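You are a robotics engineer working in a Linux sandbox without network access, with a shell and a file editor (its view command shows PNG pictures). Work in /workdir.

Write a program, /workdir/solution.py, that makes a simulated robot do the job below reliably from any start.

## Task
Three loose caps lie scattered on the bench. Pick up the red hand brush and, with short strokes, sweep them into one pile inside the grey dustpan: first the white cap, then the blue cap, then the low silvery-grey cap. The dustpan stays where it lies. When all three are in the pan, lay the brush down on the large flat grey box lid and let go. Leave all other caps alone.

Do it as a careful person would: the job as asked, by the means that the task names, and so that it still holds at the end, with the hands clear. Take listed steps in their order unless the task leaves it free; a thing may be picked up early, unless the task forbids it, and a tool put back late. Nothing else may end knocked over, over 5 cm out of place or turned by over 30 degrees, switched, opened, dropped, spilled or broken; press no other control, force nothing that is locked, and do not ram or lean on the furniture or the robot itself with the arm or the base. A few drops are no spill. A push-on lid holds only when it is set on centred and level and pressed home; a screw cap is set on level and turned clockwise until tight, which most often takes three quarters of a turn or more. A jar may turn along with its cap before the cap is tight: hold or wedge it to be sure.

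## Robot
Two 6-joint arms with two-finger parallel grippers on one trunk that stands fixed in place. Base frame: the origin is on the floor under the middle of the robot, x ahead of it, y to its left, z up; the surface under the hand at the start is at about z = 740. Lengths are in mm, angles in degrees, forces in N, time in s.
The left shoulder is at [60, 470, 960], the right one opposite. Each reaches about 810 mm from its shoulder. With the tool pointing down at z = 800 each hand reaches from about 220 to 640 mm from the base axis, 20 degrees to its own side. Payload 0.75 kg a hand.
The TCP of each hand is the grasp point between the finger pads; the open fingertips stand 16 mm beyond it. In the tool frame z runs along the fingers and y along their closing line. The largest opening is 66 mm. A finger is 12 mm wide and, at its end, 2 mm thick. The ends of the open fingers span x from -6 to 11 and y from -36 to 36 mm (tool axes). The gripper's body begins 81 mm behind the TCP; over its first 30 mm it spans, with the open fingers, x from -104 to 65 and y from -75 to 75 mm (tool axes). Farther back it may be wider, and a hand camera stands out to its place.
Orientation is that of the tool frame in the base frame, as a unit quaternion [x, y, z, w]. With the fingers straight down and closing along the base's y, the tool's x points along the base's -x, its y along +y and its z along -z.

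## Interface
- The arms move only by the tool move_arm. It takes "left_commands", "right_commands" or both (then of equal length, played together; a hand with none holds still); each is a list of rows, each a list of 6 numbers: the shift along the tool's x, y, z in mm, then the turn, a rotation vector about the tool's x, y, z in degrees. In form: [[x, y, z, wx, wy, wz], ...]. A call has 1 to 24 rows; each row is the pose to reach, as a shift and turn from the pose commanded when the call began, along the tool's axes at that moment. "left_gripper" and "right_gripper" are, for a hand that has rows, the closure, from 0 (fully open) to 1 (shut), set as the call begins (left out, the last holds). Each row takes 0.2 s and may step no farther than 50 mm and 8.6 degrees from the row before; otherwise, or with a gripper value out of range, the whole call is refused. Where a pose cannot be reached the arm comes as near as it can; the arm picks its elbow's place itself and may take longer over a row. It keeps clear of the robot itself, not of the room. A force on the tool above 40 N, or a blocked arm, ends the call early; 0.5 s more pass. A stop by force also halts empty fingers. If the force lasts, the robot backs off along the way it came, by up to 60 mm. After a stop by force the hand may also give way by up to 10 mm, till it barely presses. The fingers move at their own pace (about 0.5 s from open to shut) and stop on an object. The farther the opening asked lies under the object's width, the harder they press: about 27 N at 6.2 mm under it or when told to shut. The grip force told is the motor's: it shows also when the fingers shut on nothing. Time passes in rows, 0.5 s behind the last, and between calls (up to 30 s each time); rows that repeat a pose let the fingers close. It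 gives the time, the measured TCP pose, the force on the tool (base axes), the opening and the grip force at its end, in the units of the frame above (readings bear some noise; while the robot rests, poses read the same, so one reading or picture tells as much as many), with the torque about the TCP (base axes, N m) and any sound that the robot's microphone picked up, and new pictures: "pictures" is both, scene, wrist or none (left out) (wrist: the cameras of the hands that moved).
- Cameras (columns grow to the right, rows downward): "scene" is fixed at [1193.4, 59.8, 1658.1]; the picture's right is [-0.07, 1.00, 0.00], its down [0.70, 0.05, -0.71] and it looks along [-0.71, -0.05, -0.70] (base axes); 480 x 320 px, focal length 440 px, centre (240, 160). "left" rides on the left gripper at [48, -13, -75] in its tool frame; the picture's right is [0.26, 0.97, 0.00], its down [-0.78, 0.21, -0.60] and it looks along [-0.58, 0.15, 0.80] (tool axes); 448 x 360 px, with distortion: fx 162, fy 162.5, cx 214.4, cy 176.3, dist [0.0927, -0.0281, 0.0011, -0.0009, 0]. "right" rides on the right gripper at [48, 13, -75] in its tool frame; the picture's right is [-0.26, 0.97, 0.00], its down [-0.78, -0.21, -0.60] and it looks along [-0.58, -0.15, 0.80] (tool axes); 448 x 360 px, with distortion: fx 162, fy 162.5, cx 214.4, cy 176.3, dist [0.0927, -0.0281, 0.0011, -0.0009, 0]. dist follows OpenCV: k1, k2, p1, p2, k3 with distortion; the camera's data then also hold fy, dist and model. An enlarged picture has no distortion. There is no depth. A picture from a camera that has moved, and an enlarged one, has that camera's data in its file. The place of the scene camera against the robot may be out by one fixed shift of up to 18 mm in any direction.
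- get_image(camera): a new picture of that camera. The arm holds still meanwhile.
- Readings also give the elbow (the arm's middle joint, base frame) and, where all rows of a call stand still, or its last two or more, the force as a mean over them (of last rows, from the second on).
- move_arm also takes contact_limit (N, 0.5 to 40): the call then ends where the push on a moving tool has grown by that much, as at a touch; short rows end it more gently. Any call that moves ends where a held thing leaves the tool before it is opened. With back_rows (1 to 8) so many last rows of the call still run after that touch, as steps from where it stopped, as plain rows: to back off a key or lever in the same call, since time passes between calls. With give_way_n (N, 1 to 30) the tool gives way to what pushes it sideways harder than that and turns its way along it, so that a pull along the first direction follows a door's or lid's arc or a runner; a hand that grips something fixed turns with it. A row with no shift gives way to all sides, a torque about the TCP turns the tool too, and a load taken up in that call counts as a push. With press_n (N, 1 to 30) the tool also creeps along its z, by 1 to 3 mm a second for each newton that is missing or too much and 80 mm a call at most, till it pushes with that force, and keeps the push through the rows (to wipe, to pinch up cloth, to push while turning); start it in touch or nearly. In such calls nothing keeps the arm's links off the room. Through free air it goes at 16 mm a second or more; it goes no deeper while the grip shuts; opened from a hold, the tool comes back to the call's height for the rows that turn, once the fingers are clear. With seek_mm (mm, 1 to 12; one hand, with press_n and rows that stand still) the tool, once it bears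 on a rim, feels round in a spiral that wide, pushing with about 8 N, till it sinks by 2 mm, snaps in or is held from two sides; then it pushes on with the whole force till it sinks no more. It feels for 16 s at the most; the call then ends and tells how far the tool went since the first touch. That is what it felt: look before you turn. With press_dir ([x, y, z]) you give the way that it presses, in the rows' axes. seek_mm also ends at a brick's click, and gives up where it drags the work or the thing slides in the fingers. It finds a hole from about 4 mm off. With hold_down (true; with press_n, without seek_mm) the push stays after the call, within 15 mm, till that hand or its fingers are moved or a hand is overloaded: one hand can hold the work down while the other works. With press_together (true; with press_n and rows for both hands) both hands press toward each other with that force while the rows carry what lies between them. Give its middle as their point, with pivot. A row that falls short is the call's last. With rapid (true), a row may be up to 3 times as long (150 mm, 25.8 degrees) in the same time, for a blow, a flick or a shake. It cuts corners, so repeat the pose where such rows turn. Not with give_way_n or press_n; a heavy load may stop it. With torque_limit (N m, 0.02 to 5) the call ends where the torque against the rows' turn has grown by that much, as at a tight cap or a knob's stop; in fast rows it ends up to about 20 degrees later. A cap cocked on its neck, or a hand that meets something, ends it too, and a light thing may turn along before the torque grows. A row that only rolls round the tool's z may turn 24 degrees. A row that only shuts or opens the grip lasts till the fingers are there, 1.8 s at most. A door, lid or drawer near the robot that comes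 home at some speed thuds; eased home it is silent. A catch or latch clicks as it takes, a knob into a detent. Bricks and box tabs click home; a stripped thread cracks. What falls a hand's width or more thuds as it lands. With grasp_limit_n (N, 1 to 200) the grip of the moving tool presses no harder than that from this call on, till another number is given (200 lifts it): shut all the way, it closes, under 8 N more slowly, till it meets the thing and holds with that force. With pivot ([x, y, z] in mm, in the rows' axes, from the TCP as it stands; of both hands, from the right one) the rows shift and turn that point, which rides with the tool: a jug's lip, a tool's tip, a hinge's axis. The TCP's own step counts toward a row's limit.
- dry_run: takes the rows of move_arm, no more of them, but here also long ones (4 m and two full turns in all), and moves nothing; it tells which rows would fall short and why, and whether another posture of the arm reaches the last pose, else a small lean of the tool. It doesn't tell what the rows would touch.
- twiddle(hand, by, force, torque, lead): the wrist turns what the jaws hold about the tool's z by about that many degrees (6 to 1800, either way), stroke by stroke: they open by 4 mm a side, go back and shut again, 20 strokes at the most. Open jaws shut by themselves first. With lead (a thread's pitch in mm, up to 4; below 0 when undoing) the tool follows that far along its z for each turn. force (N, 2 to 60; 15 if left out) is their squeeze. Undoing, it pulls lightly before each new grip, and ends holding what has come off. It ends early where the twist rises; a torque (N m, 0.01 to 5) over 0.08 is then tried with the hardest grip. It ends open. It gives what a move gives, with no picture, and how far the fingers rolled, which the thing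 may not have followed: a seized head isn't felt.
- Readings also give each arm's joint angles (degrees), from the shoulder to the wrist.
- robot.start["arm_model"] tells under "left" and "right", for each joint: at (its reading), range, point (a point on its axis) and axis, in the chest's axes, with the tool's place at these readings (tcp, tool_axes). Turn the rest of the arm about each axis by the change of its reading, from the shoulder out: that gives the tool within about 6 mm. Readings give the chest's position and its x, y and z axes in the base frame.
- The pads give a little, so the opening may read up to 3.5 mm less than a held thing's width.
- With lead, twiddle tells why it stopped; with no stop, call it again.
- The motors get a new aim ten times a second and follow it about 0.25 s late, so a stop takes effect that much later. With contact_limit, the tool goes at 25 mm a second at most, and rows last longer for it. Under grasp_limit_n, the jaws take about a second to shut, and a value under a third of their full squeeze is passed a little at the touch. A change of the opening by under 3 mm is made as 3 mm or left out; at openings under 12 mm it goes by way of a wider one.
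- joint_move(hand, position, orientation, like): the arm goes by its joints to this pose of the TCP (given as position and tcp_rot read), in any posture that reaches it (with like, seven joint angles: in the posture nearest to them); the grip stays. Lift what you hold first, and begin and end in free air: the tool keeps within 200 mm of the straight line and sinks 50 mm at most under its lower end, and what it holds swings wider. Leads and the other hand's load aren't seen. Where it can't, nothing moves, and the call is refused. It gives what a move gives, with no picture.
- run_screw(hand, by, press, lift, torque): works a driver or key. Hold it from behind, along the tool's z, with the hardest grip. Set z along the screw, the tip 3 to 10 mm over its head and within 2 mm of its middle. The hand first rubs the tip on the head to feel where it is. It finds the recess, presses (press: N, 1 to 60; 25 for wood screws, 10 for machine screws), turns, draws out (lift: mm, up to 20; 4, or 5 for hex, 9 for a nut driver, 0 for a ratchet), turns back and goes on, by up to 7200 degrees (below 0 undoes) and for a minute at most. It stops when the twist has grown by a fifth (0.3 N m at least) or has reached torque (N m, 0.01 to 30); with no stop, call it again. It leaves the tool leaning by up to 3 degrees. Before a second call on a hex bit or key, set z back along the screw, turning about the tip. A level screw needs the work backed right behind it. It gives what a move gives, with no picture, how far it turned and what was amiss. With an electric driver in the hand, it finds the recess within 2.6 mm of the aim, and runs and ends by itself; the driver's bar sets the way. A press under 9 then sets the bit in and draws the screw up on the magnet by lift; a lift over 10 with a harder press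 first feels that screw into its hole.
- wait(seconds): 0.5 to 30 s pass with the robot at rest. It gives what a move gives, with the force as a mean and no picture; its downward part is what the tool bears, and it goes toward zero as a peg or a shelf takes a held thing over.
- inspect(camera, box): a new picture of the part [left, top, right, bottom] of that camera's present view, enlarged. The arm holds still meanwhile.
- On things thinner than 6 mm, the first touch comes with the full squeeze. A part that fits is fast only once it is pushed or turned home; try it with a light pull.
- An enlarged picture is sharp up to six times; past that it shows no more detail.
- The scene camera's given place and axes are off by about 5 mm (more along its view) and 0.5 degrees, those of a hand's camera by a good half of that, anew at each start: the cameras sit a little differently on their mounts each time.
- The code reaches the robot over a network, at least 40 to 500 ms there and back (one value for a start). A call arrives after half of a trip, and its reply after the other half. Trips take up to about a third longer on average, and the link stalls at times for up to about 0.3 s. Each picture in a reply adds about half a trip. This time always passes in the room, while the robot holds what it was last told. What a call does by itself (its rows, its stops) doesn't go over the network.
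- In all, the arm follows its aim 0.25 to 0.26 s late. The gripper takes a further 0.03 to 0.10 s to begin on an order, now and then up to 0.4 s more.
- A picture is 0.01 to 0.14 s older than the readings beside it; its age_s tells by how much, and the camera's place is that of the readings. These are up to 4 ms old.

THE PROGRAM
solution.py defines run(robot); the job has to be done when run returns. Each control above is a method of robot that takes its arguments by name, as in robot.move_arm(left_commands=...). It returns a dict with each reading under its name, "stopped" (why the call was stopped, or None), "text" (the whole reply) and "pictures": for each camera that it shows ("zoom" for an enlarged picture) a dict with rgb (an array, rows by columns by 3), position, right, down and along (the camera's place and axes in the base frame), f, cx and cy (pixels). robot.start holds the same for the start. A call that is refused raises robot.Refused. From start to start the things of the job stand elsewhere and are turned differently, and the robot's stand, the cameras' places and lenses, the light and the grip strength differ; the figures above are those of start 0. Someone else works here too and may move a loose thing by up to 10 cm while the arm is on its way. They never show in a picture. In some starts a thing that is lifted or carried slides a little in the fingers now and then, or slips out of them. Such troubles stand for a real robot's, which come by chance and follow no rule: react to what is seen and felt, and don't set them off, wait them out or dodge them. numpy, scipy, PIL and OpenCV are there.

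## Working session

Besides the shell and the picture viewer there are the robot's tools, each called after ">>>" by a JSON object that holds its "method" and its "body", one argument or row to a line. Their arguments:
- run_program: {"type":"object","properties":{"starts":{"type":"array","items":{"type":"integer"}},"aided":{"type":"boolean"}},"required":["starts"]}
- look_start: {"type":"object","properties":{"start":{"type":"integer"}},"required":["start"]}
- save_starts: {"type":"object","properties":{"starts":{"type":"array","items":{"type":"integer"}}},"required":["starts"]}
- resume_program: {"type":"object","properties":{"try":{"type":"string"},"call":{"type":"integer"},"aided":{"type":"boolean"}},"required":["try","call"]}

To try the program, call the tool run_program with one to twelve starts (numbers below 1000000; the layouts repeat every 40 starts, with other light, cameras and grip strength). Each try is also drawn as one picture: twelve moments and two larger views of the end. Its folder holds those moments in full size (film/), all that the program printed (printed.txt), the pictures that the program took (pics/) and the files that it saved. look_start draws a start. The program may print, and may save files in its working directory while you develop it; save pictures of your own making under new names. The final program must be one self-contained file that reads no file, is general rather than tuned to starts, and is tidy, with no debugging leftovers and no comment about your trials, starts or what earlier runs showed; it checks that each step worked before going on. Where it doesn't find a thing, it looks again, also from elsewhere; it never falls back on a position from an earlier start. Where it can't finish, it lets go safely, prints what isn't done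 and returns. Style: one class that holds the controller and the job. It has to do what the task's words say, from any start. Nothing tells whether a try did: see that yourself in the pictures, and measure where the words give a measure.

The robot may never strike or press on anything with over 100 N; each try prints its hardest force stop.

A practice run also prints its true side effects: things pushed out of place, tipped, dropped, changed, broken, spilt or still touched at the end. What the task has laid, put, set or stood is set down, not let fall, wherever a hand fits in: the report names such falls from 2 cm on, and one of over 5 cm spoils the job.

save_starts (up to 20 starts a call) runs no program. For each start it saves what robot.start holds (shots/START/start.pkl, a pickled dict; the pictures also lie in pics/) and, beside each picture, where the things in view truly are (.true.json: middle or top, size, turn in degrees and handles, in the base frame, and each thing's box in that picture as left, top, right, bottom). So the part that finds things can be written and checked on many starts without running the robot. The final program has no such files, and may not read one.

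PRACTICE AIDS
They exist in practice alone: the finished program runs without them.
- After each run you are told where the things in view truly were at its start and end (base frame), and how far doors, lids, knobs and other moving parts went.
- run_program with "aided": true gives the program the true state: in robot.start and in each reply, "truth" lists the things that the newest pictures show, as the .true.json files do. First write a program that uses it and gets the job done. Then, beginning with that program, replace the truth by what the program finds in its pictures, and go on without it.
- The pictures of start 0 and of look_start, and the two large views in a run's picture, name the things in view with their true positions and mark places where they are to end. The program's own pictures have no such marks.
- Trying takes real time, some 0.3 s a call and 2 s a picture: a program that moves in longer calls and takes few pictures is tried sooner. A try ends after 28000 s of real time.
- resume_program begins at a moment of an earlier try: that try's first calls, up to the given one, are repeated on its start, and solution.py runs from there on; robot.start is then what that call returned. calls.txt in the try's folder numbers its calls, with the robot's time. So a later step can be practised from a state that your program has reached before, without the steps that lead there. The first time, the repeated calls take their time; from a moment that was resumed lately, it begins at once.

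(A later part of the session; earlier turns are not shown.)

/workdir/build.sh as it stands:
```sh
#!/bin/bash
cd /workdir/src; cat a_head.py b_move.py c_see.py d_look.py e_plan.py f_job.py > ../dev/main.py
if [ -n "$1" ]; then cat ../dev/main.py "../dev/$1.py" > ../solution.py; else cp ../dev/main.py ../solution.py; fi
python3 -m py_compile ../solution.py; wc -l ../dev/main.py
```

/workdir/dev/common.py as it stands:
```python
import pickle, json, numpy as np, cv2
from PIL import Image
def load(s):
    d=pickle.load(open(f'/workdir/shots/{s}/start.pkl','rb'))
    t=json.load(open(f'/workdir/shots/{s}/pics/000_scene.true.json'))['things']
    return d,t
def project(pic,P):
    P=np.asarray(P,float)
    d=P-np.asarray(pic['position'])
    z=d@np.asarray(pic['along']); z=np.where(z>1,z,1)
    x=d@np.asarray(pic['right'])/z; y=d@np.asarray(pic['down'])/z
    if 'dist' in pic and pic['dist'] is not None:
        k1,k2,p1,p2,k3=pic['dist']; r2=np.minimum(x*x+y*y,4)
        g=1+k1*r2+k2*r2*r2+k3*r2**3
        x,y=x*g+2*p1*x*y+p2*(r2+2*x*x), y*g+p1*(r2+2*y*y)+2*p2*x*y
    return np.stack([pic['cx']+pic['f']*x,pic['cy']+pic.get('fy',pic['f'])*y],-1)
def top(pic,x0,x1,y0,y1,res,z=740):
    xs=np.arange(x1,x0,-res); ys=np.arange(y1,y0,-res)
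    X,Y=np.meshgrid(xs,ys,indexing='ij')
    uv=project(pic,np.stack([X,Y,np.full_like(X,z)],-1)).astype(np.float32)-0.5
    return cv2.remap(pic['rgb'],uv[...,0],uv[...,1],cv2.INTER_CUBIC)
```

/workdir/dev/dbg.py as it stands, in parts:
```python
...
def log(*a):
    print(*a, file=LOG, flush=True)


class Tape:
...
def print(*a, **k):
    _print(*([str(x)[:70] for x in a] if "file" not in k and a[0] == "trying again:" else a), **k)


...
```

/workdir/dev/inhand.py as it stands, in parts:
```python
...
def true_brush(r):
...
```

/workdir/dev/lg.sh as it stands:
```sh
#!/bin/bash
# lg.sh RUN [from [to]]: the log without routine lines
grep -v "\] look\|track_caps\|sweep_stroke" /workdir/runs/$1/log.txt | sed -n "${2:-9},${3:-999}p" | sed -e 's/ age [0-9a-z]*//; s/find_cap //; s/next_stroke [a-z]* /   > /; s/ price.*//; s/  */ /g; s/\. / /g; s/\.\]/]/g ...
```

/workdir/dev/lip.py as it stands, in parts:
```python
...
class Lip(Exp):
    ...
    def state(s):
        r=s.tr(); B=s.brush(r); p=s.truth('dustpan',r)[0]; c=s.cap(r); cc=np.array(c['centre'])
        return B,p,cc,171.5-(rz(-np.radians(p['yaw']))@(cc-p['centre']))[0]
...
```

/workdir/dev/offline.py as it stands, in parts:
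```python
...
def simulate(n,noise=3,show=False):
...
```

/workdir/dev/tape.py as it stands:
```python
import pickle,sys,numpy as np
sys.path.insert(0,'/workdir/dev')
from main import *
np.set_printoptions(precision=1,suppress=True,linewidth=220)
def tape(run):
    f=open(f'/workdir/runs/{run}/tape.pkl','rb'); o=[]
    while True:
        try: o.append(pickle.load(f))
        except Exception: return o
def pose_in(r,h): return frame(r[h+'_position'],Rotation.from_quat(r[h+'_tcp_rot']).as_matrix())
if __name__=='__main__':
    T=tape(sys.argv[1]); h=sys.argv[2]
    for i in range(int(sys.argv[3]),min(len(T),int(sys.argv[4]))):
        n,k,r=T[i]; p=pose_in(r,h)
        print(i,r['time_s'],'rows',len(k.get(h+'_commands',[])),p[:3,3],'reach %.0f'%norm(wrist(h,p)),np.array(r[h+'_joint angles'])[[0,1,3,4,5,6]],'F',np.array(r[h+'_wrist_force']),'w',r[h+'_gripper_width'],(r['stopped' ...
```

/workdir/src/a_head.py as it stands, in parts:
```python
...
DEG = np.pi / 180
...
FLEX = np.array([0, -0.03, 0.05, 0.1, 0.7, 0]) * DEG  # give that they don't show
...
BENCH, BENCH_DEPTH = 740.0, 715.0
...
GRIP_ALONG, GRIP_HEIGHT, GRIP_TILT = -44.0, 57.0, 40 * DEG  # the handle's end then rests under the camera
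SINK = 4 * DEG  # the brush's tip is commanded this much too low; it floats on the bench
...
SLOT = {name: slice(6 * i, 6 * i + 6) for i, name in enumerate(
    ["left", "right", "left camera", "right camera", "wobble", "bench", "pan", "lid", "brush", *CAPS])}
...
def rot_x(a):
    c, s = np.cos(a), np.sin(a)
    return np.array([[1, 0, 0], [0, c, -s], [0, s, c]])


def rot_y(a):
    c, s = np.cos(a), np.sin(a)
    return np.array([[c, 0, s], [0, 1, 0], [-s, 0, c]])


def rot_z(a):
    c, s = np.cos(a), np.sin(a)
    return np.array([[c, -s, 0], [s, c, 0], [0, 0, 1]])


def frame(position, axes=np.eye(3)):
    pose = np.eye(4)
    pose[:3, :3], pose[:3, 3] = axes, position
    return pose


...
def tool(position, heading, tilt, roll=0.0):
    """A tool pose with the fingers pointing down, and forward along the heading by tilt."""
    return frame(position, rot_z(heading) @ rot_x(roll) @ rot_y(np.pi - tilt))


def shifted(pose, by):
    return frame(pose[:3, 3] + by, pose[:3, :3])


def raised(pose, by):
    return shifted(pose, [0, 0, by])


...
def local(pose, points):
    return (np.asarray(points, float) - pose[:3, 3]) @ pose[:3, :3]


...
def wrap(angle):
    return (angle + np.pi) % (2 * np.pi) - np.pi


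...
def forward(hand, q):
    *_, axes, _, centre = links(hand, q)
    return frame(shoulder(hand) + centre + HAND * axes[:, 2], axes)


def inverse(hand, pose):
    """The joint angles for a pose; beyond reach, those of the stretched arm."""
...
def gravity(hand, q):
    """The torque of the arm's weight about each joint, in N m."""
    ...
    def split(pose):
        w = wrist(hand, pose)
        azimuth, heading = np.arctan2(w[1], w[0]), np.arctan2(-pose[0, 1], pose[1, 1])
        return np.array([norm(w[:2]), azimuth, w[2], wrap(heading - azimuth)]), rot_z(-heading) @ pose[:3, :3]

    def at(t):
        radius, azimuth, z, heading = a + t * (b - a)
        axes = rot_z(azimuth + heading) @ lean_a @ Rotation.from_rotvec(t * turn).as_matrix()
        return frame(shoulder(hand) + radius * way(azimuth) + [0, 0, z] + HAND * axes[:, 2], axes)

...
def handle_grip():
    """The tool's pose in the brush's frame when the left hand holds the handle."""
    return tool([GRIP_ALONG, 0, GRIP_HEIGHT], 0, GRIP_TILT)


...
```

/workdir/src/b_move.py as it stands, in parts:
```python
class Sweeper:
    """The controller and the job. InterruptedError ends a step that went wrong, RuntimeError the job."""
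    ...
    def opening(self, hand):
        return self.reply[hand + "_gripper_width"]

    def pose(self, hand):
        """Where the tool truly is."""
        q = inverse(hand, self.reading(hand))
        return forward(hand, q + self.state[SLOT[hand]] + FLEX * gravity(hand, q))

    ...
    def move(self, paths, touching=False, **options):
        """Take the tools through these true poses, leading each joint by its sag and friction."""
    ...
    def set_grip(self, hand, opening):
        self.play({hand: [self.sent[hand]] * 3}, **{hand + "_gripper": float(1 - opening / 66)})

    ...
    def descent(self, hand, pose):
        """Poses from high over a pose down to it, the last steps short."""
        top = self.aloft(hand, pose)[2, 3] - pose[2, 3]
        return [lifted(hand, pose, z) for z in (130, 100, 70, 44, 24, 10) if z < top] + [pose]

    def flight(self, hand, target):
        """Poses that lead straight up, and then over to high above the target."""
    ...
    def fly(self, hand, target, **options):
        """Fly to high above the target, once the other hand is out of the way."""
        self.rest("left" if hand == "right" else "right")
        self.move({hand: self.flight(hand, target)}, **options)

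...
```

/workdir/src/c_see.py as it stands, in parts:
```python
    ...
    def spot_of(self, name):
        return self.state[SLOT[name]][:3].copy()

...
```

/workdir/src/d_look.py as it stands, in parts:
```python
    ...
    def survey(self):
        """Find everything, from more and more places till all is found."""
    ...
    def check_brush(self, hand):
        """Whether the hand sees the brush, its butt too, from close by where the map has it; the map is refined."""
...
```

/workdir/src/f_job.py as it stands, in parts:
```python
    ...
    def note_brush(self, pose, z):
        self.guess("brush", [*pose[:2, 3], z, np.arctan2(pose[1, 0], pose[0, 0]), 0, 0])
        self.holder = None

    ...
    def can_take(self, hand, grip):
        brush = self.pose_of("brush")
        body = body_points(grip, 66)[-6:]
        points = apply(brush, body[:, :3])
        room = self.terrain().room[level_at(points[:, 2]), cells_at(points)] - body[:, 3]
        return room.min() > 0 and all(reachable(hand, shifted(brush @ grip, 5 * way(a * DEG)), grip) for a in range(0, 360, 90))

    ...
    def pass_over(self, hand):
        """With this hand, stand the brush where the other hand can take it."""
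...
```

>>> {"method": "run_program", "body": {
  "starts": [3,7,81,82,85,86,88,89],
  "aided": true
}}

```text
start 3: the program ran to its end; ended at 380 s after 131 calls; force stops 0; side effects: none; picture: runs/036_start3/film.png
truly, at the start (base frame, mm): hand brush middle [240.0, -185.0, 779.0], turned -80.0 degrees; ribbed cap middle [566.0, -104.0, 753.0], turned 4.0 degrees; dustpan middle [425.0, 294.0, 772.0], turned -91.0 degrees; ribbed cap middle [337.0, -46.0, 753.0], turned 156.0 degrees; short-shot cap middle [269.0, 49.0, 748.0], turned -76.0 degrees; packing box lid middle [540.0, -340.0, 749.0], turned -90.0 degrees
truly, at the end (base frame, mm): hand brush middle [533.0, -332.0, 797.0], turned 106.0 degrees; ribbed cap middle [413.0, 259.0, 757.0], turned 5.0 degrees; dustpan middle [425.0, 294.0, 772.0], turned -91.0 degrees; ribbed cap middle [462.0, 223.0, 757.0], turned 151.0 degrees; short-shot cap middle [408.0, 203.0, 753.0], turned -82.0 degrees; packing box lid middle [540.0, -340.0, 749.0], turned -90.0 degrees; marker pen middle [440.0, -700.0, 749.0], turned -70.0 degrees; sponge middle [540.0, -690.0, 756.0]
truly, parts that move: mould cleaner spray button slides from 0 (shut) to 3 (open) mm: -0 at the start, -0 to -0 on the way, -0 at the end; rust guard spray button slides from 0 (shut) to 3 (open) mm: -0 at the start, -0 to -0 on the way, -0 at the end; power off button slides from 0 (shut) to 3 (open) mm: -0 at the start, -0 to -0 on the way, -0 at the end
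calls 131 swept 3 laid True wall 279

start 7: the program ran to its end; ended at 638 s after 196 calls; force stops 0; side effects: none; picture: runs/036_start7/film.png
truly, at the start (base frame, mm): hand brush middle [361.0, -276.0, 779.0], turned 88.0 degrees; ribbed cap middle [588.0, -30.0, 753.0], turned 134.0 degrees; dustpan middle [506.0, 302.0, 772.0], turned 2.0 degrees; ribbed cap middle [434.0, 5.0, 753.0], turned 8.0 degrees; short-shot cap middle [346.0, 107.0, 748.0], turned 101.0 degrees; packing box lid middle [603.0, -290.0, 749.0], turned 92.0 degrees; left bench drawer middle [383.0, 150.0, 616.0], slid to 0.0 (shut 0.0, open 360.0)
truly, at the end (base frame, mm): hand brush middle [602.0, -291.0, 797.0], turned 108.0 degrees; ribbed cap middle [542.0, 292.0, 757.0], turned 84.0 degrees; dustpan middle [506.0, 302.0, 772.0], turned 2.0 degrees; ribbed cap middle [566.0, 221.0, 757.0], turned -31.0 degrees; short-shot cap middle [595.0, 271.0, 753.0], turned 63.0 degrees; packing box lid middle [603.0, -290.0, 749.0], turned 92.0 degrees; marker pen middle [540.0, -650.0, 749.0], turned -70.0 degrees
truly, parts that move: left bench drawer slides from 0 (shut) to 360 (open) mm: 0 at the start, 0 to 0 on the way, 0 at the end; mould cleaner spray button slides from 0 (shut) to 3 (open) mm: -0 at the start, -0 to -0 on the way, -0 at the end; rust guard spray button slides from 0 (shut) to 3 (open) mm: -0 at the start, -0 to -0 on the way, -0 at the end
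calls 196 swept 3 laid True wall 463

start 81: the program ran to its end; ended at 485 s after 146 calls; force stops 0; side effects: none; picture: runs/036_start81/film.png
truly, at the start (base frame, mm): hand brush middle [344.0, -335.0, 779.0], turned 6.0 degrees; ribbed cap middle [593.0, -17.0, 753.0], turned -41.0 degrees; dustpan middle [631.0, 334.0, 772.0], turned 136.0 degrees; ribbed cap middle [430.0, -25.0, 753.0], turned 61.0 degrees; short-shot cap middle [343.0, 98.0, 748.0], turned 144.0 degrees; packing box lid middle [640.0, -290.0, 749.0], turned -90.0 degrees
truly, at the end (base frame, mm): hand brush middle [632.0, -292.0, 797.0], turned -119.0 degrees; ribbed cap middle [632.0, 362.0, 757.0], turned -67.0 degrees; dustpan middle [635.0, 331.0, 772.0], turned 137.0 degrees; ribbed cap middle [577.0, 345.0, 757.0], turned 14.0 degrees; short-shot cap middle [583.0, 402.0, 753.0], turned 159.0 degrees; packing box lid middle [640.0, -290.0, 749.0], turned -90.0 degrees; marker pen middle [540.0, -650.0, 749.0], turned -70.0 degrees
truly, parts that move: right bench drawer slides from 0 (shut) to 360 (open) mm: 0 at the start, 0 to 0 on the way, 0 at the end; left bench drawer slides from 0 (shut) to 360 (open) mm: 0 at the start, 0 to 0 on the way, 0 at the end
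calls 146 swept 3 laid True wall 352

start 82: the program ran to its end; ended at 428 s after 125 calls; force stops 0; side effects: none; picture: runs/036_start82/film.png
truly, at the start (base frame, mm): hand brush middle [279.0, -293.0, 779.0], turned 63.0 degrees; ribbed cap middle [568.0, -47.0, 753.0], turned 175.0 degrees; dustpan middle [627.0, 219.0, 772.0], turned 151.0 degrees; ribbed cap middle [390.0, -55.0, 753.0], turned -3.0 degrees; short-shot cap middle [231.0, 39.0, 748.0], turned -165.0 degrees; packing box lid middle [555.0, -273.0, 749.0], turned -88.0 degrees; left bench drawer middle [333.0, 100.0, 616.0], slid to 0.0 (shut 0.0, open 360.0)
truly, at the end (base frame, mm): hand brush middle [302.0, 77.0, 770.0], turned -107.0 degrees; ribbed cap middle [617.0, 235.0, 757.0], turned 178.0 degrees; dustpan middle [627.0, 219.0, 772.0], turned 151.0 degrees; ribbed cap middle [569.0, 203.0, 757.0], turned -48.0 degrees; short-shot cap middle [538.0, 251.0, 753.0], turned 152.0 degrees; packing box lid middle [555.0, -273.0, 749.0], turned -88.0 degrees; marker pen middle [490.0, -700.0, 749.0], turned -70.0 degrees
truly, parts that move: left bench drawer slides from 0 (shut) to 360 (open) mm: 0 at the start, 0 to 0 on the way, 0 at the end; right bench drawer slides from 0 (shut) to 360 (open) mm: 0 at the start, 0 to 0 on the way, 0 at the end
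trying again: the brush isn't where it was
stopping: the brush lies on its side or back; not done: the brush isn't on the lid
calls 125 swept 3 laid False wall 323

start 85: the program ran to its end; ended at 595 s after 174 calls; force stops 0; side effects: none; picture: runs/036_start85/film.png
truly, at the start (base frame, mm): hand brush middle [254.0, -257.0, 779.0], turned -87.0 degrees; ribbed cap middle [623.0, -106.0, 753.0], turned 93.0 degrees; dustpan middle [584.0, 315.0, 772.0], turned -33.0 degrees; ribbed cap middle [411.0, 12.0, 753.0], turned 108.0 degrees; short-shot cap middle [247.0, 86.0, 748.0], turned 105.0 degrees; packing box lid middle [480.0, -322.0, 749.0], turned 162.0 degrees
truly, at the end (base frame, mm): hand brush middle [550.0, 32.0, 758.0], turned -36.0 degrees; ribbed cap middle [717.0, 105.0, 753.0], turned 111.0 degrees; dustpan middle [584.0, 315.0, 772.0], turned -33.0 degrees; ribbed cap middle [411.0, 12.0, 753.0], turned 108.0 degrees; short-shot cap middle [247.0, 86.0, 748.0], turned 105.0 degrees; packing box lid middle [480.0, -322.0, 749.0], turned 162.0 degrees; marker pen middle [490.0, -650.0, 749.0], turned -70.0 degrees; sponge middle [590.0, -640.0, 756.0]
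truly, parts that move: mould cleaner spray button slides from 0 (shut) to 3 (open) mm: -0 at the start, -0 to -0 on the way, -0 at the end
stopping: too many tries; not done: the white cap isn't in the pan, the blue cap isn't in the pan, the grey cap isn't in the pan, the brush isn't on the lid
calls 174 swept 0 laid False wall 457

start 86: the program ran to its end; ended at 94 s after 31 calls; force stops 0; side effects: none; picture: runs/036_start86/film.png
truly, at the start (base frame, mm): hand brush middle [322.0, -199.0, 779.0], turned 41.0 degrees; ribbed cap middle [607.0, 80.0, 753.0], turned -39.0 degrees; dustpan middle [538.0, 385.0, 772.0], turned -23.0 degrees; ribbed cap middle [462.0, 77.0, 753.0], turned -147.0 degrees; short-shot cap middle [256.0, 123.0, 748.0], turned -10.0 degrees; packing box lid middle [597.0, -276.0, 749.0], turned -81.0 degrees; left bench drawer middle [383.0, 200.0, 616.0], slid to 0.0 (shut 0.0, open 360.0); right bench drawer middle [383.0, -350.0, 616.0], slid to 0.0 (shut 0.0, open 360.0)
truly, at the end (base frame, mm): hand brush middle [418.0, -29.0, 758.0], turned -26.0 degrees; ribbed cap middle [607.0, 80.0, 753.0], turned -39.0 degrees; dustpan middle [538.0, 385.0, 772.0], turned -23.0 degrees; ribbed cap middle [462.0, 77.0, 753.0], turned -147.0 degrees; short-shot cap middle [256.0, 123.0, 748.0], turned -10.0 degrees; packing box lid middle [597.0, -276.0, 749.0], turned -81.0 degrees; marker pen middle [540.0, -600.0, 749.0], turned -70.0 degrees
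truly, parts that move: left bench drawer slides from 0 (shut) to 360 (open) mm: 0 at the start, 0 to 0 on the way, 0 at the end; right bench drawer slides from 0 (shut) to 360 (open) mm: 0 at the start, 0 to 0 on the way, 0 at the end
trying again: the grip missed the brush
stopping: the brush lies on its side or back; not done: the white cap isn't in the pan, the blue cap isn't in the pan, the grey cap isn't in the pan, the brush isn't on the lid
calls 31 swept 0 laid False wall 60

start 88: the program ran to its end; ended at 474 s after 154 calls; force stops 1, the hardest at 40 N; side effects: none; picture: runs/036_start88/film.png
truly, at the start (base frame, mm): hand brush middle [288.0, -254.0, 779.0], turned -80.0 degrees; ribbed cap middle [618.0, 60.0, 753.0], turned -141.0 degrees; dustpan middle [520.0, 330.0, 772.0], turned -120.0 degrees; ribbed cap middle [354.0, 56.0, 753.0], turned -39.0 degrees; short-shot cap middle [249.0, 148.0, 748.0], turned -145.0 degrees; packing box lid middle [537.0, -287.0, 749.0], turned -89.0 degrees
truly, at the end (base frame, mm): hand brush middle [528.0, -282.0, 797.0], turned 106.0 degrees; ribbed cap middle [508.0, 302.0, 757.0], turned -152.0 degrees; dustpan middle [520.0, 330.0, 772.0], turned -120.0 degrees; ribbed cap middle [492.0, 247.0, 757.0], turned -39.0 degrees; short-shot cap middle [437.0, 273.0, 753.0], turned -103.0 degrees; packing box lid middle [537.0, -287.0, 749.0], turned -89.0 degrees; marker pen middle [440.0, -600.0, 749.0], turned -70.0 degrees; sponge middle [540.0, -590.0, 756.0]
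truly, parts that move: mould release spray button slides from 0 (shut) to 3 (open) mm: -0 at the start, -0 to -0 on the way, -0 at the end; mould cleaner spray button slides from 0 (shut) to 3 (open) mm: -0 at the start, -0 to -0 on the way, -0 at the end; rust guard spray button slides from 0 (shut) to 3 (open) mm: -0 at the start, -0 to -0 on the way, -0 at the end
trying again: stopped in row 10 (left hand): the force on the tool passed its limit 
calls 154 swept 3 laid True wall 349

start 89: the program ran to its end; ended at 42 s after 11 calls; force stops 0; side effects: none; picture: runs/036_start89/film.png
truly, at the start (base frame, mm): hand brush middle [307.0, -247.0, 779.0], turned 63.0 degrees; ribbed cap middle [596.0, -68.0, 753.0], turned -67.0 degrees; dustpan middle [627.0, 233.0, 772.0], turned 171.0 degrees; ribbed cap middle [411.0, -36.0, 753.0], turned -29.0 degrees; short-shot cap middle [246.0, 30.0, 748.0], turned -53.0 degrees; packing box lid middle [590.0, -340.0, 749.0], turned -90.0 degrees
truly, at the end (base frame, mm): hand brush middle [307.0, -247.0, 779.0], turned 63.0 degrees; ribbed cap middle [596.0, -68.0, 753.0], turned -67.0 degrees; dustpan middle [627.0, 233.0, 772.0], turned 171.0 degrees; ribbed cap middle [411.0, -36.0, 753.0], turned -29.0 degrees; short-shot cap middle [246.0, 30.0, 748.0], turned -53.0 degrees; packing box lid middle [590.0, -340.0, 749.0], turned -90.0 degrees; marker pen middle [490.0, -700.0, 749.0], turned -70.0 degrees
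truly, parts that move: mould cleaner spray button slides from 0 (shut) to 3 (open) mm: -0 at the start, -0 to -0 on the way, -0 at the end; mould release spray button slides from 0 (shut) to 3 (open) mm: -0 at the start, -0 to -0 on the way, -0 at the end
stopping: not found: white, blue, grey; not done: the white cap isn't in the pan, the blue cap isn't in the pan, the grey cap isn't in the pan, the brush isn't on the lid
calls 11 swept 0 laid False wall 34
```

```bash
cd /workdir/dev && ./lg.sh 036_start82 | tail -9; python3 inhand.py 036_start82 left 112 123; echo; ./lg.sh 036_start86 8;  python3 inhand.py 036_start86 left 18 29; echo; ./lg.sh 036_start85 8 44
```

```text
[108 374s] grey[539 244] e[ 1 -7] pan[478 299]/-29 e[ 1 -3]/-0.1 slide 0.75 w 20.7 OFF along -21 side -16
[108 374s] > at [ 80.1 -18.9] stays
[115 391s] put brush[360 60]/-90/r0/z0 e[ 58 -17]/17.0
[117 398s] find_lid lid[ 555 -272]/92 e[0 1]/-0.2
[118 403s] check_brush right False brush[360 60]/-90/r0/z0 e[ 58 -17]/17.0
[118 403s] take raised the brush isn't where it was
[121 413s] search_brush [(23, 90), (46, -90), (8, 180)]
[121 413s] find_brush brush[242 92]/-107/r-90/z18 e[-60 15]/0.2
[124 426s] find_lid lid[ 555 -273]/92 e[0 0]/-0.2
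112 386s brush [363.4  61.5 740.7] pitch roll [ 0.  10.9] | in hand ypr [ -3.8 -11.5  11.4] grip at [-39.2   2.3  53.1] w 26.9 
113 388s brush [369.1  60.3 743.1] pitch roll [ 1.1 22.9] | in hand ypr [ -8.9 -10.6  24.7] grip at [-40.8   1.8  51. ] w 32.6 
114 389s brush [353.5  61.6 800.3] pitch roll [ -1.3 136.5] | in hand ypr [-19.5 -12.4 140.3] grip at [-40.1   1.7  13. ] w 66.0 
115 391s brush [300.7  75.  808.9] pitch roll [  3.3 180.9] | in hand ypr [ -17.3   -7.8 -175.8] grip at [-46.6 -50.2 -52.4] w 66.0 
116 395s brush [300.7  75.  808.9] pitch roll [  3.3 180.9] | in hand ypr [-118.4   25.2 -145.1] grip at [-467.   104.5 -266.4] w 66.0 
117 398s brush [300.7  75.  808.9] pitch roll [  3.3 180.9] | in hand ypr [-118.5   25.4 -145.3] grip at [-468.   105.5 -268.6] w 66.0 pic
118 403s brush [300.7  75.  808.9] pitch roll [  3.3 180.9] | in hand ypr [-118.6   25.3 -145.3] grip at [-468.3  105.4 -269.8] w 66.0 pic
119 407s brush [300.7  75.  808.9] pitch roll [  3.3 180.9] | in hand ypr [-118.6   25.2 -145.4] grip at [-468.2  105.4 -270.9] w 66.0 
120 411s brush [300.7  75.  808.9] pitch roll [  3.3 180.9] | in hand ypr [ -89.4    4.5 -138.9] grip at [ -64.   -92.4 -164.3] w 66.0 pic
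121 413s brush [300.7  75.  808.9] pitch roll [  3.3 180.9] | in hand ypr [-104.7    9.2 -157.9] grip at [  91.4  -80.2 -168.7] w 66.0 pic
122 420s brush [300.7  75.  808.9] pitch roll [  3.3 180.9] | in hand ypr [-106.9   11.1 -156.2] grip at [-114.1   -7.5 -293.6] w 66.0 

 blue[460 81] e[-2 4]
 grey[258 128] e[2 5]
 offs [ 0 -0.2 0.2 -1.1 1 -0.3 -0.1 -0 -0.1 2 -0.5 2 ]
[7 29s] check_brush right True brush[ 317 -198]/41/r0/z0 e[-5 1]/0.2
[11 38s] take right w 33.2 tip []
[17 48s] put brush[400 -40]/0/r0/z0 e[-5 4]/1.0
[20 59s] check_brush left True brush[398 -42]/1/r0/z2 e[-7 2]/1.5
[25 71s] take raised the grip missed the brush
[29 85s] search_brush [(113, 90), (36, -90), (12, 180)]
[29 85s] find_brush brush[433 14]/-24/r90/z20 e[15 43]/2.5
18 53s brush [405. -44. 740.] pitch roll [-0.   0.1] | in hand ypr [-26.7 -37.3  16.8] grip at [-85.5 585.7 357.2] w 65.9 
19 55s brush [405. -44. 740.] pitch roll [-0.   0.1] | in hand ypr [-26.7 -37.3  16.8] grip at [-85.5 585.7 357.3] w 65.9 
20 59s brush [405. -44. 740.] pitch roll [-0.   0.1] | in hand ypr [102.9   4.9 -21.7] grip at [-13.4  41.8 231.9] w 65.9 pic
21 65s brush [405. -44. 740.] pitch roll [-0.   0.1] | in hand ypr [ 6.  -1.5  0.1] grip at [-43.7  -6.7 126.4] w 65.9 
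22 66s brush [405. -44. 740.] pitch roll [-0.   0.1] | in hand ypr [-1.3  0.2  0. ] grip at [-50.4   1.8 119.7] w 65.9 
23 67s brush [406.6 -29.7 744.2] pitch roll [ 0.5 23.3] | in hand ypr [-7.6  0.4 23.4] grip at [-51.6   3.8  55.2] w 65.9 
24 69s brush [426.4  -9.  789.8] pitch roll [  0.  144.6] | in hand ypr [-22.   -0.3 144.1] grip at [-56.2  47.8  30.7] w 0.0 
25 71s brush [426.7  -8.1 789.8] pitch roll [  0.  144.6] | in hand ypr [-22.8  -0.4 144.2] grip at [-55.4  47.7  32.5] w 65.9 
26 76s brush [426.7  -8.1 789.8] pitch roll [  0.  144.6] | in hand ypr [-41.8 -23.8 164.5] grip at [-203.6 -153.2 -492.7] w 65.9 
27 77s brush [426.7  -8.1 789.8] pitch roll [  0.  144.6] | in hand ypr [-49.8 -28.3 174. ] grip at [-297.2 -202.8 -524.1] w 65.9 
28 82s brush [426.7  -8.1 789.8] pitch roll [  0.  144.6] | in hand ypr [-50.  -28.4 174.3] grip at [-298.9 -203.1 -523.7] w 65.9 pic

 blue[409 7] e[-2 -5]
 grey[248 84] e[ 1 -2]
 offs [-1 -0.2 -0.1 5 -0.3 3.2 -0.7 0.1 0.1 1.4 1.3 1.1]
[7 31s] check_brush right True brush[ 247 -256]/-87/r0/z1 e[-7 1]/-0.3
[11 40s] take right w 35.5 tip []
[17 50s] put brush[ 300 -120]/-105/r0/z0 e[-1 1]/0.0
[19 59s] check_brush left True brush[ 297 -124]/-106/r0/z-3 e[-4 -3]/-1.1
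[23 70s] take left w 21.6 tip [np.int64(247)]
[24 74s] white[ 616 -111] e[-7 -5] pan[726 214]/146 e[-2 -8]/-0.5 slide 0.0 w 21.6
[24 74s] > at [-88.1 330.8] dir 56 turn -90 L 90.0 hold [ 1 116 3 -28] 
[27 85s] white[667 -37] e[-6 -6] pan[725 212]/146 e[ -3 -10]/-0.6 slide 0.25 w 21.4 OFF along -1 side -1
[27 85s] > at [-89.1 239.6] dir 64 turn -82 L 120.0 hold [ 1 116 3 -14] 
[30 96s] white[722 68] e[-4 -7] pan[725 211]/146 e[ -3 -10]/-0.7 slide 0.25 w 21.4 OFF along -1 side -3
[30 96s] > at [-76.7 121.1] dir 79 turn -68 L 25.0 hold [ 1 116 3 -14] 
[33 107s] white[737 89] e[ 6 -9] pan[725 211]/147 e[ -3 -11]/-0.5 slide 0.0 w 21.4 OFF along -2 side -11
[33 107s] > at [-77.1 95.3] dir -138 turn 75 L 25.0 hold [ -1 116 3 -14] 
[37 121s] white[719 76] e[ -3 -12] pan[726 208]/146 e[ -2 -13]/-0.9 slide 0.75 w 21.4 OFF along -3 side -3
[37 121s] > at [-67.9 113.7] dir 79 turn -68 L 20.0 hold [ 1 116 3 -14] 
[40 131s] white[732 94] e[ 7 -8] pan[725 208]/146 e[ -2 -14]/-0.6 slide 0.75 w 21.4 OFF along 1 side -9
[40 131s] > at [-68.1 90.9] dir -124 turn 90 L 25.0 hold [-1 92 3 0] 
[44 145s] white[714 78] e[ -2 -11] pan[726 208]/146 e[ -2 -14]/-0.8 slide 1.25 w 21.4 OFF along -2 side -6
[44 145s] > at [-61.6 114.3] dir 71 turn -75 L 20.0 hold [ 1 92 3 -14] 
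[47 156s] white[720 89] e[ -1 -14] pan[726 208]/146 e[ -2 -14]/-0.8 slide 1.0 w 21.4 OFF along -7 side -3
[47 156s] > at [-61.1 101.6] dir 86 turn -60 L 30.0 hold [ 1 116 14 -28] 
[50 166s] white[722 115] e[-2 -8] pan[727 209]/146 e[ -1 -13]/-0.8 slide 0.5 w 21.4 OFF along -5 side -0
[50 166s] > at [-48.7 80.7] dir -109 turn 105 L 15.0 hold [-1 60 3 0] 
[53 177s] white[719 94] e[ 0 -16] pan[727 208]/146 e[ -1 -14]/-0.8 slide 0.75 w 21.4 OFF along 5 side 3
[53 177s] > at [-56.4 99.1] dir 79 turn -68 L 25.0 hold [ 1 116 14 -28] 
[56 188s] white[723 111] e[ 1 -14] pan[727 208]/146 e[ 0 -14]/-0.8 slide 1.0 w 21.4 OFF along -8 side -1
[56 188s] > at [-50.6 82.9] dir -109 turn 105 L 15.0 hold [-1 60 3 0] 
[59 199s] white[716 94] e[ 0 -15] pan[727 207]/146 e[ 0 -14]/-0.8 slide 1.0 w 21.4 OFF along 3 side -1
[59 199s] > at [-54 100.4] dir 79 turn -68 L 25.0 hold [ 1 116 14 -28] 
[62 210s] white[721 110] e[ 1 -15] pan[728 207]/146 e[ 0 -15]/-0.8 slide 1.0 w 21.4 OFF along -8 side -1
[62 210s] > at [-47.8 84.2] dir -86 turn 128 L 15.0 hold [ -1 120 25 14] 
[65 222s] white[724 95] e[ 2 -17] pan[728 206]/146 e[ 0 -15]/-0.8 slide 0.5 w 21.4 OFF along 1 side 2
[65 222s] > at [-58.5 95.1] dir 86 turn -60 L 25.0 hold [ 1 116 14 -28] 
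[68 233s] white[726 112] e[ 3 -16] pan[728 206]/146 e[ 0 -15]/-0.8 slide 0.5 w 21.4 OFF along -8 side -2
```

```bash
cd /workdir/dev && python3 - <<'EOF'
from tape import *
from inhand import true_brush
np.set_printoptions(precision=0)
for n in (3,7,81,82,85,88):
    T=tape(f"036_start{n}"); last=T[-1][2]["state"]; o={"left":[],"right":[]}
    for i,(nm,k,r) in enumerate(T[1:],1):
        h=r.get("holder"); t=true_brush(r) if h and r["pictures"] else None
        if t is None: continue
        q=inverse(h,pose_in(r,h)); p=forward(h,q+last[SLOT[h]]+FLEX*gravity(h,q))
        y=t[0][:3,:3].T@p[:3,1]; y*=np.sign(y[1]); z=t[0][:3,:3].T@p[:3,2]
        o[h].append((np.arctan2(-y[2],y[1])/DEG,np.arctan2(y[0],y[1])/DEG,np.arctan2(z[0],-z[2])/DEG,*local(t[0],p[:3,3])[[0,2]]))
    L=np.array(o["left"]); print(n,"right roll",np.array(o["right"])[:,0],"left roll",L[:28,0].round().astype(int).tolist()); print("    yaw",L[:,1].mean().round(),L[:,1].std().round(1),"tilt",L[:,2].mean().round(),L[:,2].std().round(1),"along",L[[0,-1],3],"z",L[[0,-1],4])
EOF
```

```text
3 right roll [-0. -1.] left roll [-4, -4, -5, -6, -6, -6, -6, -5, -7, -6, -7, -6, 6, -7, -7, -6, 5, -6, -6, -7, -8, -7, -7, -6, -7, -6, -6, -5]
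    yaw -1.0 1.1 tilt 38.0 1.6 along [-43. -39.] z [56. 54.]
7 right roll [-1. -2.] left roll [3, -2, -2, -1, 0, -1, 1, 0, 1, 0, -1, -1, -1, 0, 0, 1, -1, 1, 0, 0, 0, -1, 0, 0, 0, 0, 0, 0]
    yaw 1.0 0.5 tilt 38.0 2.6 along [-36. -27.] z [55. 58.]
81 right roll [-0. -1.] left roll [-1, 0, 1, 0, 0, 1, 0, -2, 1, 1, 0, -1, -2, -1, 0, -1, 0, 0, 2, 1, 0, 0, 0, 2, -3, 1, 0, 1]
    yaw -1.0 0.4 tilt 37.0 2.2 along [-52. -53.] z [57. 61.]
82 right roll [0.] left roll [8, 8, 7, 8, 9, 6, -7, 8, 8, -6, -5, -6, 7, 7, 7, 8, 8, 8, 8, 5, 7, 7, -6, 8, 7, 7, -6, 8]
    yaw -4.0 1.1 tilt 39.0 1.4 along [-41. -42.] z [53. 53.]
85 right roll [0.] left roll [6, -5, 2, 1, 2, 0, 0, 1, 1, -1, 2, 1, 0, 0, 0, 0, 0, 0, 0, 0, 1, 0, 0, 0, -1, 0, 0, 0]
    yaw -0.0 0.4 tilt 37.0 2.8 along [-38. -46.] z [58. 63.]
88 right roll [-0.  3.] left roll [9, 8, 7, 5, 4, 6, -4, 3, 5, 6, 5, 6, 2, -3, -5, -5, 6, 6, 6, -4, 6, 7, 2, 5, 5, 5, 6, 6]
    yaw -2.0 1.6 tilt 35.0 0.9 along [-45. -38.] z [48. 49.]
```

```bash
cd /workdir/dev && export OMP_NUM_THREADS=1; cat > offvar.py <<'EOF'
import sys,main
for kv in sys.argv[1].split(","):
    k,v=kv.split("="); setattr(main,k,eval(v,vars(main)))
import offline
for n in sys.argv[2:]: offline.simulate(int(n))
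EOF
(python3 offvar.py "GRIP_ALONG=-16" 5 15 17 18 29 35 36 39 2 13 > /tmp/a.txt &  python3 offvar.py "GRIP_ALONG=-75" 4 24 37 17 18 10 31 33 > /tmp/b.txt; wait); cat /tmp/a.txt; echo; cat /tmp/b.txt
```

```text
 5 | white FAIL after 0 2s
15 | 24 ( 63) [144.   7.] |  9 ( 21) [106. -35.] |  6 ( 13) [87. 14.] 30s
17 | 18 ( 64) [141.   5.] |  9 ( 43) [101. -37.] |  7 ( 33) [84. 14.] 28s
18 | 18 ( 67) [142.   0.] | 15 ( 52) [97.  8.] | 13 ( 43) [ 84. -42.] 33s
29 | white FAIL after 1 3s
35 | white FAIL after 1 3s
36 | 13 ( 48) [140. -13.] |  8 ( 39) [108. -51.] |  4 ( 24) [90.  1.] 20s
39 | 12 ( 28) [144.  -3.] | 10 ( 26) [103. -30.] |  9 ( 26) [86. 10.] 21s
 2 | 13 ( 45) [138.   2.] |  7 ( 15) [102. -35.] |  7 ( 19) [87. 19.] 18s
13 | 11 ( 22) [143.  17.] |  8 ( 18) [101.  -6.] | 10 ( 20) [79. 40.] 19s

 4 | 20 ( 63) [144.   6.] | 28 ( 66) [103.  42.] | 40 ( 70) [210. 271.] 58s
24 | white FAIL after 0 2s
37 | 19 ( 61) [141.   0.] | 40 ( 64) [  5. 177.] | grey FAIL after 0 39s
17 | white FAIL after 11 8s
18 | 11 ( 35) [145.  -4.] | 14 ( 37) [114.  42.] | 15 ( 39) [91.  2.] 27s
10 | white FAIL after 0 2s
31 | white FAIL after 0 2s
33 | white FAIL after 0 2s
```

```bash
cd /workdir/dev && cat > gexp_body.py <<'EOF'


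from scipy.optimize import least_squares
def true_brush(truth):
    b = [t for t in truth if t["name"] == "hand brush"]
    if not b: return None
    b = b[0]; d = np.array(b["handles"][0]) - b["centre"]; ext = b["foot_top_z"][1] - b["foot_top_z"][0]
    def res(v):
        R = rot_z(v[0]) @ rot_y(v[1]) @ rot_x(v[2])
        return [*(R @ [-85, 0, 24] - d), (np.arccos(R[2, 2]) / DEG - b["tilt"]), wrap(v[0] - b["yaw"] * DEG) / DEG, abs(R[2]) @ [284, 36, 78] - ext]
    v = min((least_squares(res, [b["yaw"] * DEG, 0.05, r0]) for r0 in (-0.3, 0.3, 3.1)), key=lambda o: o.cost).x
    R = rot_z(v[0]) @ rot_y(v[1]) @ rot_x(v[2]); return frame(b["centre"] - R @ [0, 0, 39], R), v


def inhand(s, h="left"):
    t = true_brush(s.robot.truth); p = s.pose(h)
    y = t[0][:3, :3].T @ p[:3, 1]; y *= np.sign(y[1]); z = t[0][:3, :3].T @ p[:3, 2]; at = local(t[0], p[:3, 3])
    return f"r{np.arctan2(-y[2], y[1]) / DEG:.0f} y{np.arctan2(y[0], y[1]) / DEG:.0f} t{np.arctan2(z[0], -z[2]) / DEG:.0f} ({at[0]:.0f},{at[1]:.0f},{at[2]:.0f}) w{s.opening(h):.1f}"
EOF
cat dbg.py gexp_body.py > gexp.py; cat >> gexp.py <<'EOF'


def run(robot):
    s = Sweeper(Tape(robot)); s.robot.me = s; h = "left"
    try:
        s.survey()
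        if not s.can_take("left", handle_grip()): s.pass_over("right")
        for along, z in [(-44, 62), (-44, 68), (-44, 56), (-56, 62), (-34, 62), (-44, 50), (-44, 62)]:
            s.check_brush(h)
            t = true_brush(s.robot.truth)
            if abs(t[1][2]) > 0.2: log("EXP toppled"); break
            brush = frame([*s.spot_of("brush")[:2], BENCH], rot_z(s.state[SLOT["brush"]][3]))
            grip = tool([along, 0, z], 0, GRIP_TILT); ease = tool([along, 0, z], 0, 28 * DEG)
            s.fly(h, brush @ ease); s.move({h: s.descent(h, brush @ ease)}, pictures=True)
            o = f"EXP {along} {z}: open {inhand(s)}"
            s.set_grip(h, 0); s.holder, s.grip = h, grip
            o += f" | shut {inhand(s)}"
            s.move({h: [raised(brush @ ease, 30), raised(brush @ grip, 60)]}, pictures=True)
            o += f" | up {inhand(s)}"
            low = brush @ grip @ frame([0, 0, 0], rot_y(SINK)); side = brush[:3, 1]
            for sign in (1, -1, 1):
                s.move({h: [raised(low, 25), low, shifted(low, 20 * sign * side), shifted(low, 20 * sign * side), raised(shifted(low, 20 * sign * side), 30), raised(low, 50)]}, touching=True)
                o += f" | {inhand(s).split()[0]}"
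            s.move({h: [raised(brush @ ease, 25), raised(brush @ ease, 8), raised(brush @ ease, -5)]}, touching=True)
            o += f" | down {inhand(s)}"
            s.holder = None
            s.set_grip(h, s.opening(h) + 5)
            s.move({h: [brush @ tool([along, 0, 66], 0, 28 * DEG)]}, touching=True)
            o += f" | loose {inhand(s).split()[0]}"
            s.set_grip(h, 0)
            o += f" | reseat {inhand(s)}"
            s.set_grip(h, s.opening(h) + 6); s.set_grip(h, 66)
            o += f" | free {true_brush(s.robot.truth)[1][2] / DEG:.0f}"
            log(o)
            s.note_brush(brush, BENCH); s.move({h: s.flight(h, brush @ ease)})
    except Exception:
        log(traceback.format_exc())
EOF
cd ..; ./build.sh gexp
```

```text
1455 ../dev/main.py
```

>>> {"method": "run_program", "body": {
  "starts": [82,88,3],
  "aided": true
}}

```text
start 82: the program ran to its end; ended at 146 s after 64 calls; force stops 0; side effects: none; picture: runs/037_start82/film.png
truly, at the start (base frame, mm): hand brush middle [279.0, -293.0, 779.0], turned 63.0 degrees; ribbed cap middle [568.0, -47.0, 753.0], turned 175.0 degrees; dustpan middle [627.0, 219.0, 772.0], turned 151.0 degrees; ribbed cap middle [390.0, -55.0, 753.0], turned -3.0 degrees; short-shot cap middle [231.0, 39.0, 748.0], turned -165.0 degrees; packing box lid middle [555.0, -273.0, 749.0], turned -88.0 degrees; left bench drawer middle [333.0, 100.0, 616.0], slid to 0.0 (shut 0.0, open 360.0)
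truly, at the end (base frame, mm): hand brush middle [247.0, -128.0, 770.0], turned -104.0 degrees; ribbed cap middle [568.0, -47.0, 753.0], turned 175.0 degrees; dustpan middle [627.0, 219.0, 772.0], turned 151.0 degrees; ribbed cap middle [390.0, -55.0, 753.0], turned -3.0 degrees; short-shot cap middle [231.0, 39.0, 748.0], turned -165.0 degrees; packing box lid middle [555.0, -273.0, 749.0], turned -88.0 degrees; marker pen middle [490.0, -700.0, 749.0], turned -70.0 degrees
truly, parts that move: left bench drawer slides from 0 (shut) to 360 (open) mm: 0 at the start, 0 to 0 on the way, 0 at the end; right bench drawer slides from 0 (shut) to 360 (open) mm: 0 at the start, 0 to 0 on the way, 0 at the end

start 88: the program ran to its end; ended at 245 s after 109 calls; force stops 0; side effects: none; picture: runs/037_start88/film.png
truly, at the start (base frame, mm): hand brush middle [288.0, -254.0, 779.0], turned -80.0 degrees; ribbed cap middle [618.0, 60.0, 753.0], turned -141.0 degrees; dustpan middle [520.0, 330.0, 772.0], turned -120.0 degrees; ribbed cap middle [354.0, 56.0, 753.0], turned -39.0 degrees; short-shot cap middle [249.0, 148.0, 748.0], turned -145.0 degrees; packing box lid middle [537.0, -287.0, 749.0], turned -89.0 degrees
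truly, at the end (base frame, mm): hand brush middle [358.0, -135.0, 773.0], turned -75.0 degrees; ribbed cap middle [618.0, 60.0, 753.0], turned -141.0 degrees; dustpan middle [520.0, 330.0, 772.0], turned -120.0 degrees; ribbed cap middle [354.0, 56.0, 753.0], turned -39.0 degrees; short-shot cap middle [249.0, 148.0, 748.0], turned -145.0 degrees; packing box lid middle [538.0, -287.0, 749.0], turned -89.0 degrees; marker pen middle [440.0, -600.0, 749.0], turned -70.0 degrees; sponge middle [540.0, -590.0, 756.0]
truly, parts that move: mould release spray button slides from 0 (shut) to 3 (open) mm: -0 at the start, -0 to -0 on the way, -0 at the end; mould cleaner spray button slides from 0 (shut) to 3 (open) mm: -0 at the start, -0 to -0 on the way, -0 at the end

start 3: the program ran to its end; ended at 248 s after 123 calls; force stops 0; side effects: none; picture: runs/037_start3/film.png
truly, at the start (base frame, mm): hand brush middle [240.0, -185.0, 779.0], turned -80.0 degrees; ribbed cap middle [566.0, -104.0, 753.0], turned 4.0 degrees; dustpan middle [425.0, 294.0, 772.0], turned -91.0 degrees; ribbed cap middle [337.0, -46.0, 753.0], turned 156.0 degrees; short-shot cap middle [269.0, 49.0, 748.0], turned -76.0 degrees; packing box lid middle [540.0, -340.0, 749.0], turned -90.0 degrees
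truly, at the end (base frame, mm): hand brush middle [282.0, -137.0, 779.0], turned -92.0 degrees; ribbed cap middle [566.0, -104.0, 753.0], turned 4.0 degrees; dustpan middle [425.0, 294.0, 772.0], turned -91.0 degrees; ribbed cap middle [337.0, -46.0, 753.0], turned 156.0 degrees; short-shot cap middle [269.0, 49.0, 748.0], turned -76.0 degrees; packing box lid middle [540.0, -340.0, 749.0], turned -90.0 degrees; marker pen middle [440.0, -700.0, 749.0], turned -70.0 degrees; sponge middle [540.0, -690.0, 756.0]
truly, parts that move: mould cleaner spray button slides from 0 (shut) to 3 (open) mm: -0 at the start, -0 to -0 on the way, -0 at the end
```

```bash
cd /workdir; for n in 82 88 3; do echo $n; grep -A8 "Traceback" runs/037_start$n/log.txt | tail -3; grep EXP runs/037_start$n/log.txt | cut -c5-; done
```

```text
82
-44 62: open r0 y0 t28 (-39,-2,61) w66.0 | shut r-1 y1 t28 (-39,-0,59) w21.4 | up r2 y1 t40 (-41,-0,57) w21.4 | r-0 | r0 | r0 | down r-0 y0 t28 (-40,0,59) w21.4 | loose r-0 | reseat r-0 y0 t29 (-39,0,69) w21.4 | free 0
-44 68: open r0 y1 t28 (-41,1,68) w65.6 | shut r0 y0 t28 (-42,-1,66) w21.8 | up r0 y1 t28 (-42,-0,64) w21.8 | r-1 | r0 | r-1 | down r1 y-0 t27 (-42,0,66) w21.8 | loose r-1 | reseat r-1 y-1 t28 (-41,-1,69) w21.8 | free 0
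-44 56: open r0 y1 t28 (-43,0,55) w65.6 | shut r-1 y0 t28 (-44,-0,52) w19.0 | up r2 y0 t33 (-45,-0,51) w19.0 | r-2 | r1 | r-0 | down r-1 y0 t28 (-44,-1,52) w19.0 | loose r15 | reseat r6 y-3 t31 (-45,0,58) w20.7 | free -180
toppled
88
-44 62: open r0 y1 t28 (-41,3,60) w66.0 | shut r0 y2 t28 (-41,6,60) w21.4 | up r-3 y2 t40 (-43,5,57) w21.4 | r0 | r-0 | r0 | down r0 y1 t28 (-41,5,60) w21.4 | loose r0 | reseat r-1 y1 t28 (-39,5,68) w21.6 | free 0
-44 68: open r0 y1 t28 (-48,5,66) w65.6 | shut r-0 y-0 t28 (-48,4,65) w21.4 | up r1 y0 t28 (-47,4,65) w21.4 | r0 | r1 | r0 | down r-0 y-0 t28 (-48,5,65) w21.4 | loose r-0 | reseat r-0 y-1 t28 (-46,4,68) w21.4 | free -0
-44 56: open r-0 y-0 t28 (-42,4,57) w65.5 | shut r-1 y1 t28 (-41,5,56) w20.8 | up r0 y0 t35 (-41,5,55) w20.7 | r-2 | r-1 | r-1 | down r-2 y1 t28 (-41,4,56) w20.8 | loose r-1 | reseat r1 y-2 t28 (-41,4,68) w21.6 | free 0
-56 62: open r-0 y-0 t28 (-55,4,62) w65.6 | shut r0 y0 t28 (-55,4,61) w21.4 | up r-1 y0 t56 (-59,4,58) w21.6 | r0 | r-1 | r0 | down r-1 y0 t28 (-55,4,62) w21.4 | loose r-0 | reseat r0 y-0 t28 (-52,5,70) w21.4 | free 0
-34 62: open r0 y-0 t28 (-32,5,64) w65.5 | shut r0 y1 t28 (-32,4,61) w21.4 | up r1 y0 t28 (-31,4,61) w21.4 | r1 | r1 | r1 | down r1 y0 t28 (-32,4,61) w21.4 | loose r0 | reseat r0 y-0 t28 (-31,4,65) w21.4 | free -0
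-44 50: open r0 y-0 t28 (-41,4,50) w65.5 | shut r-0 y-0 t28 (-41,4,49) w18.3 | up r-1 y0 t32 (-41,4,48) w18.3 | r-0 | r-2 | r-1 | down r-0 y-0 t28 (-42,5,48) w18.3 | loose r-14 | reseat r-6 y4 t31 (-42,4,57) w20.8 | free -146
toppled
3
-44 62: open r-0 y1 t28 (-43,0,62) w65.9 | shut r0 y1 t28 (-43,0,60) w21.4 | up r-3 y1 t40 (-45,-0,57) w21.4 | r-1 | r1 | r2 | down r0 y1 t28 (-43,0,60) w21.4 | loose r-0 | reseat r-0 y0 t29 (-43,0,71) w21.4 | free -0
-44 68: open r-0 y0 t28 (-43,-3,69) w65.5 | shut r0 y1 t28 (-43,1,67) w21.8 | up r-0 y0 t30 (-43,0,67) w21.4 | r-0 | r0 | r2 | down r-1 y-0 t28 (-43,1,67) w21.4 | loose r-0 | reseat r-1 y-1 t28 (-43,1,65) w21.4 | free 0
-44 56: open r0 y1 t28 (-44,-2,55) w65.5 | shut r-1 y2 t28 (-44,0,54) w19.1 | up r-1 y1 t34 (-44,-0,53) w19.1 | r-1 | r-0 | r0 | down r1 y1 t28 (-44,0,54) w19.1 | loose r0 | reseat r-0 y1 t28 (-41,-0,68) w21.4 | free -0
-56 62: open r-0 y-1 t28 (-55,-2,61) w65.5 | shut r-1 y0 t28 (-56,-0,59) w21.4 | up r-2 y0 t57 (-59,-1,56) w21.4 | r-1 | r-3 | r2 | down r0 y0 t28 (-56,-0,59) w21.4 | loose r0 | reseat r-0 y1 t28 (-54,-0,68) w21.4 | free -0
-34 62: open r0 y0 t28 (-33,-3,63) w65.5 | shut r-0 y2 t28 (-33,-0,61) w21.4 | up r1 y1 t39 (-34,-1,60) w21.4 | r-0 | r0 | r0 | down r0 y-0 t28 (-33,-0,62) w21.4 | loose r-0 | reseat r-0 y-0 t28 (-31,0,70) w21.4 | free 0
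-44 50: open r-0 y1 t28 (-44,-3,51) w65.5 | shut r-0 y1 t28 (-44,-0,50) w18.3 | up r3 y1 t32 (-43,-0,50) w18.3 | r-1 | r-0 | r-0 | down r-0 y1 t28 (-45,-0,50) w18.3 | loose r-1 | reseat r-1 y-0 t28 (-43,-1,68) w21.4 | free -0
-44 62: open r-0 y-1 t28 (-43,-1,61) w65.5 | shut r-0 y1 t28 (-43,-0,60) w21.4 | up r1 y0 t38 (-43,-1,60) w21.4 | r-1 | r0 | r1 | down r-0 y0 t28 (-42,-0,60) w21.4 | loose r-0 | reseat r-0 y0 t28 (-41,-0,68) w21.4 | free -0
```

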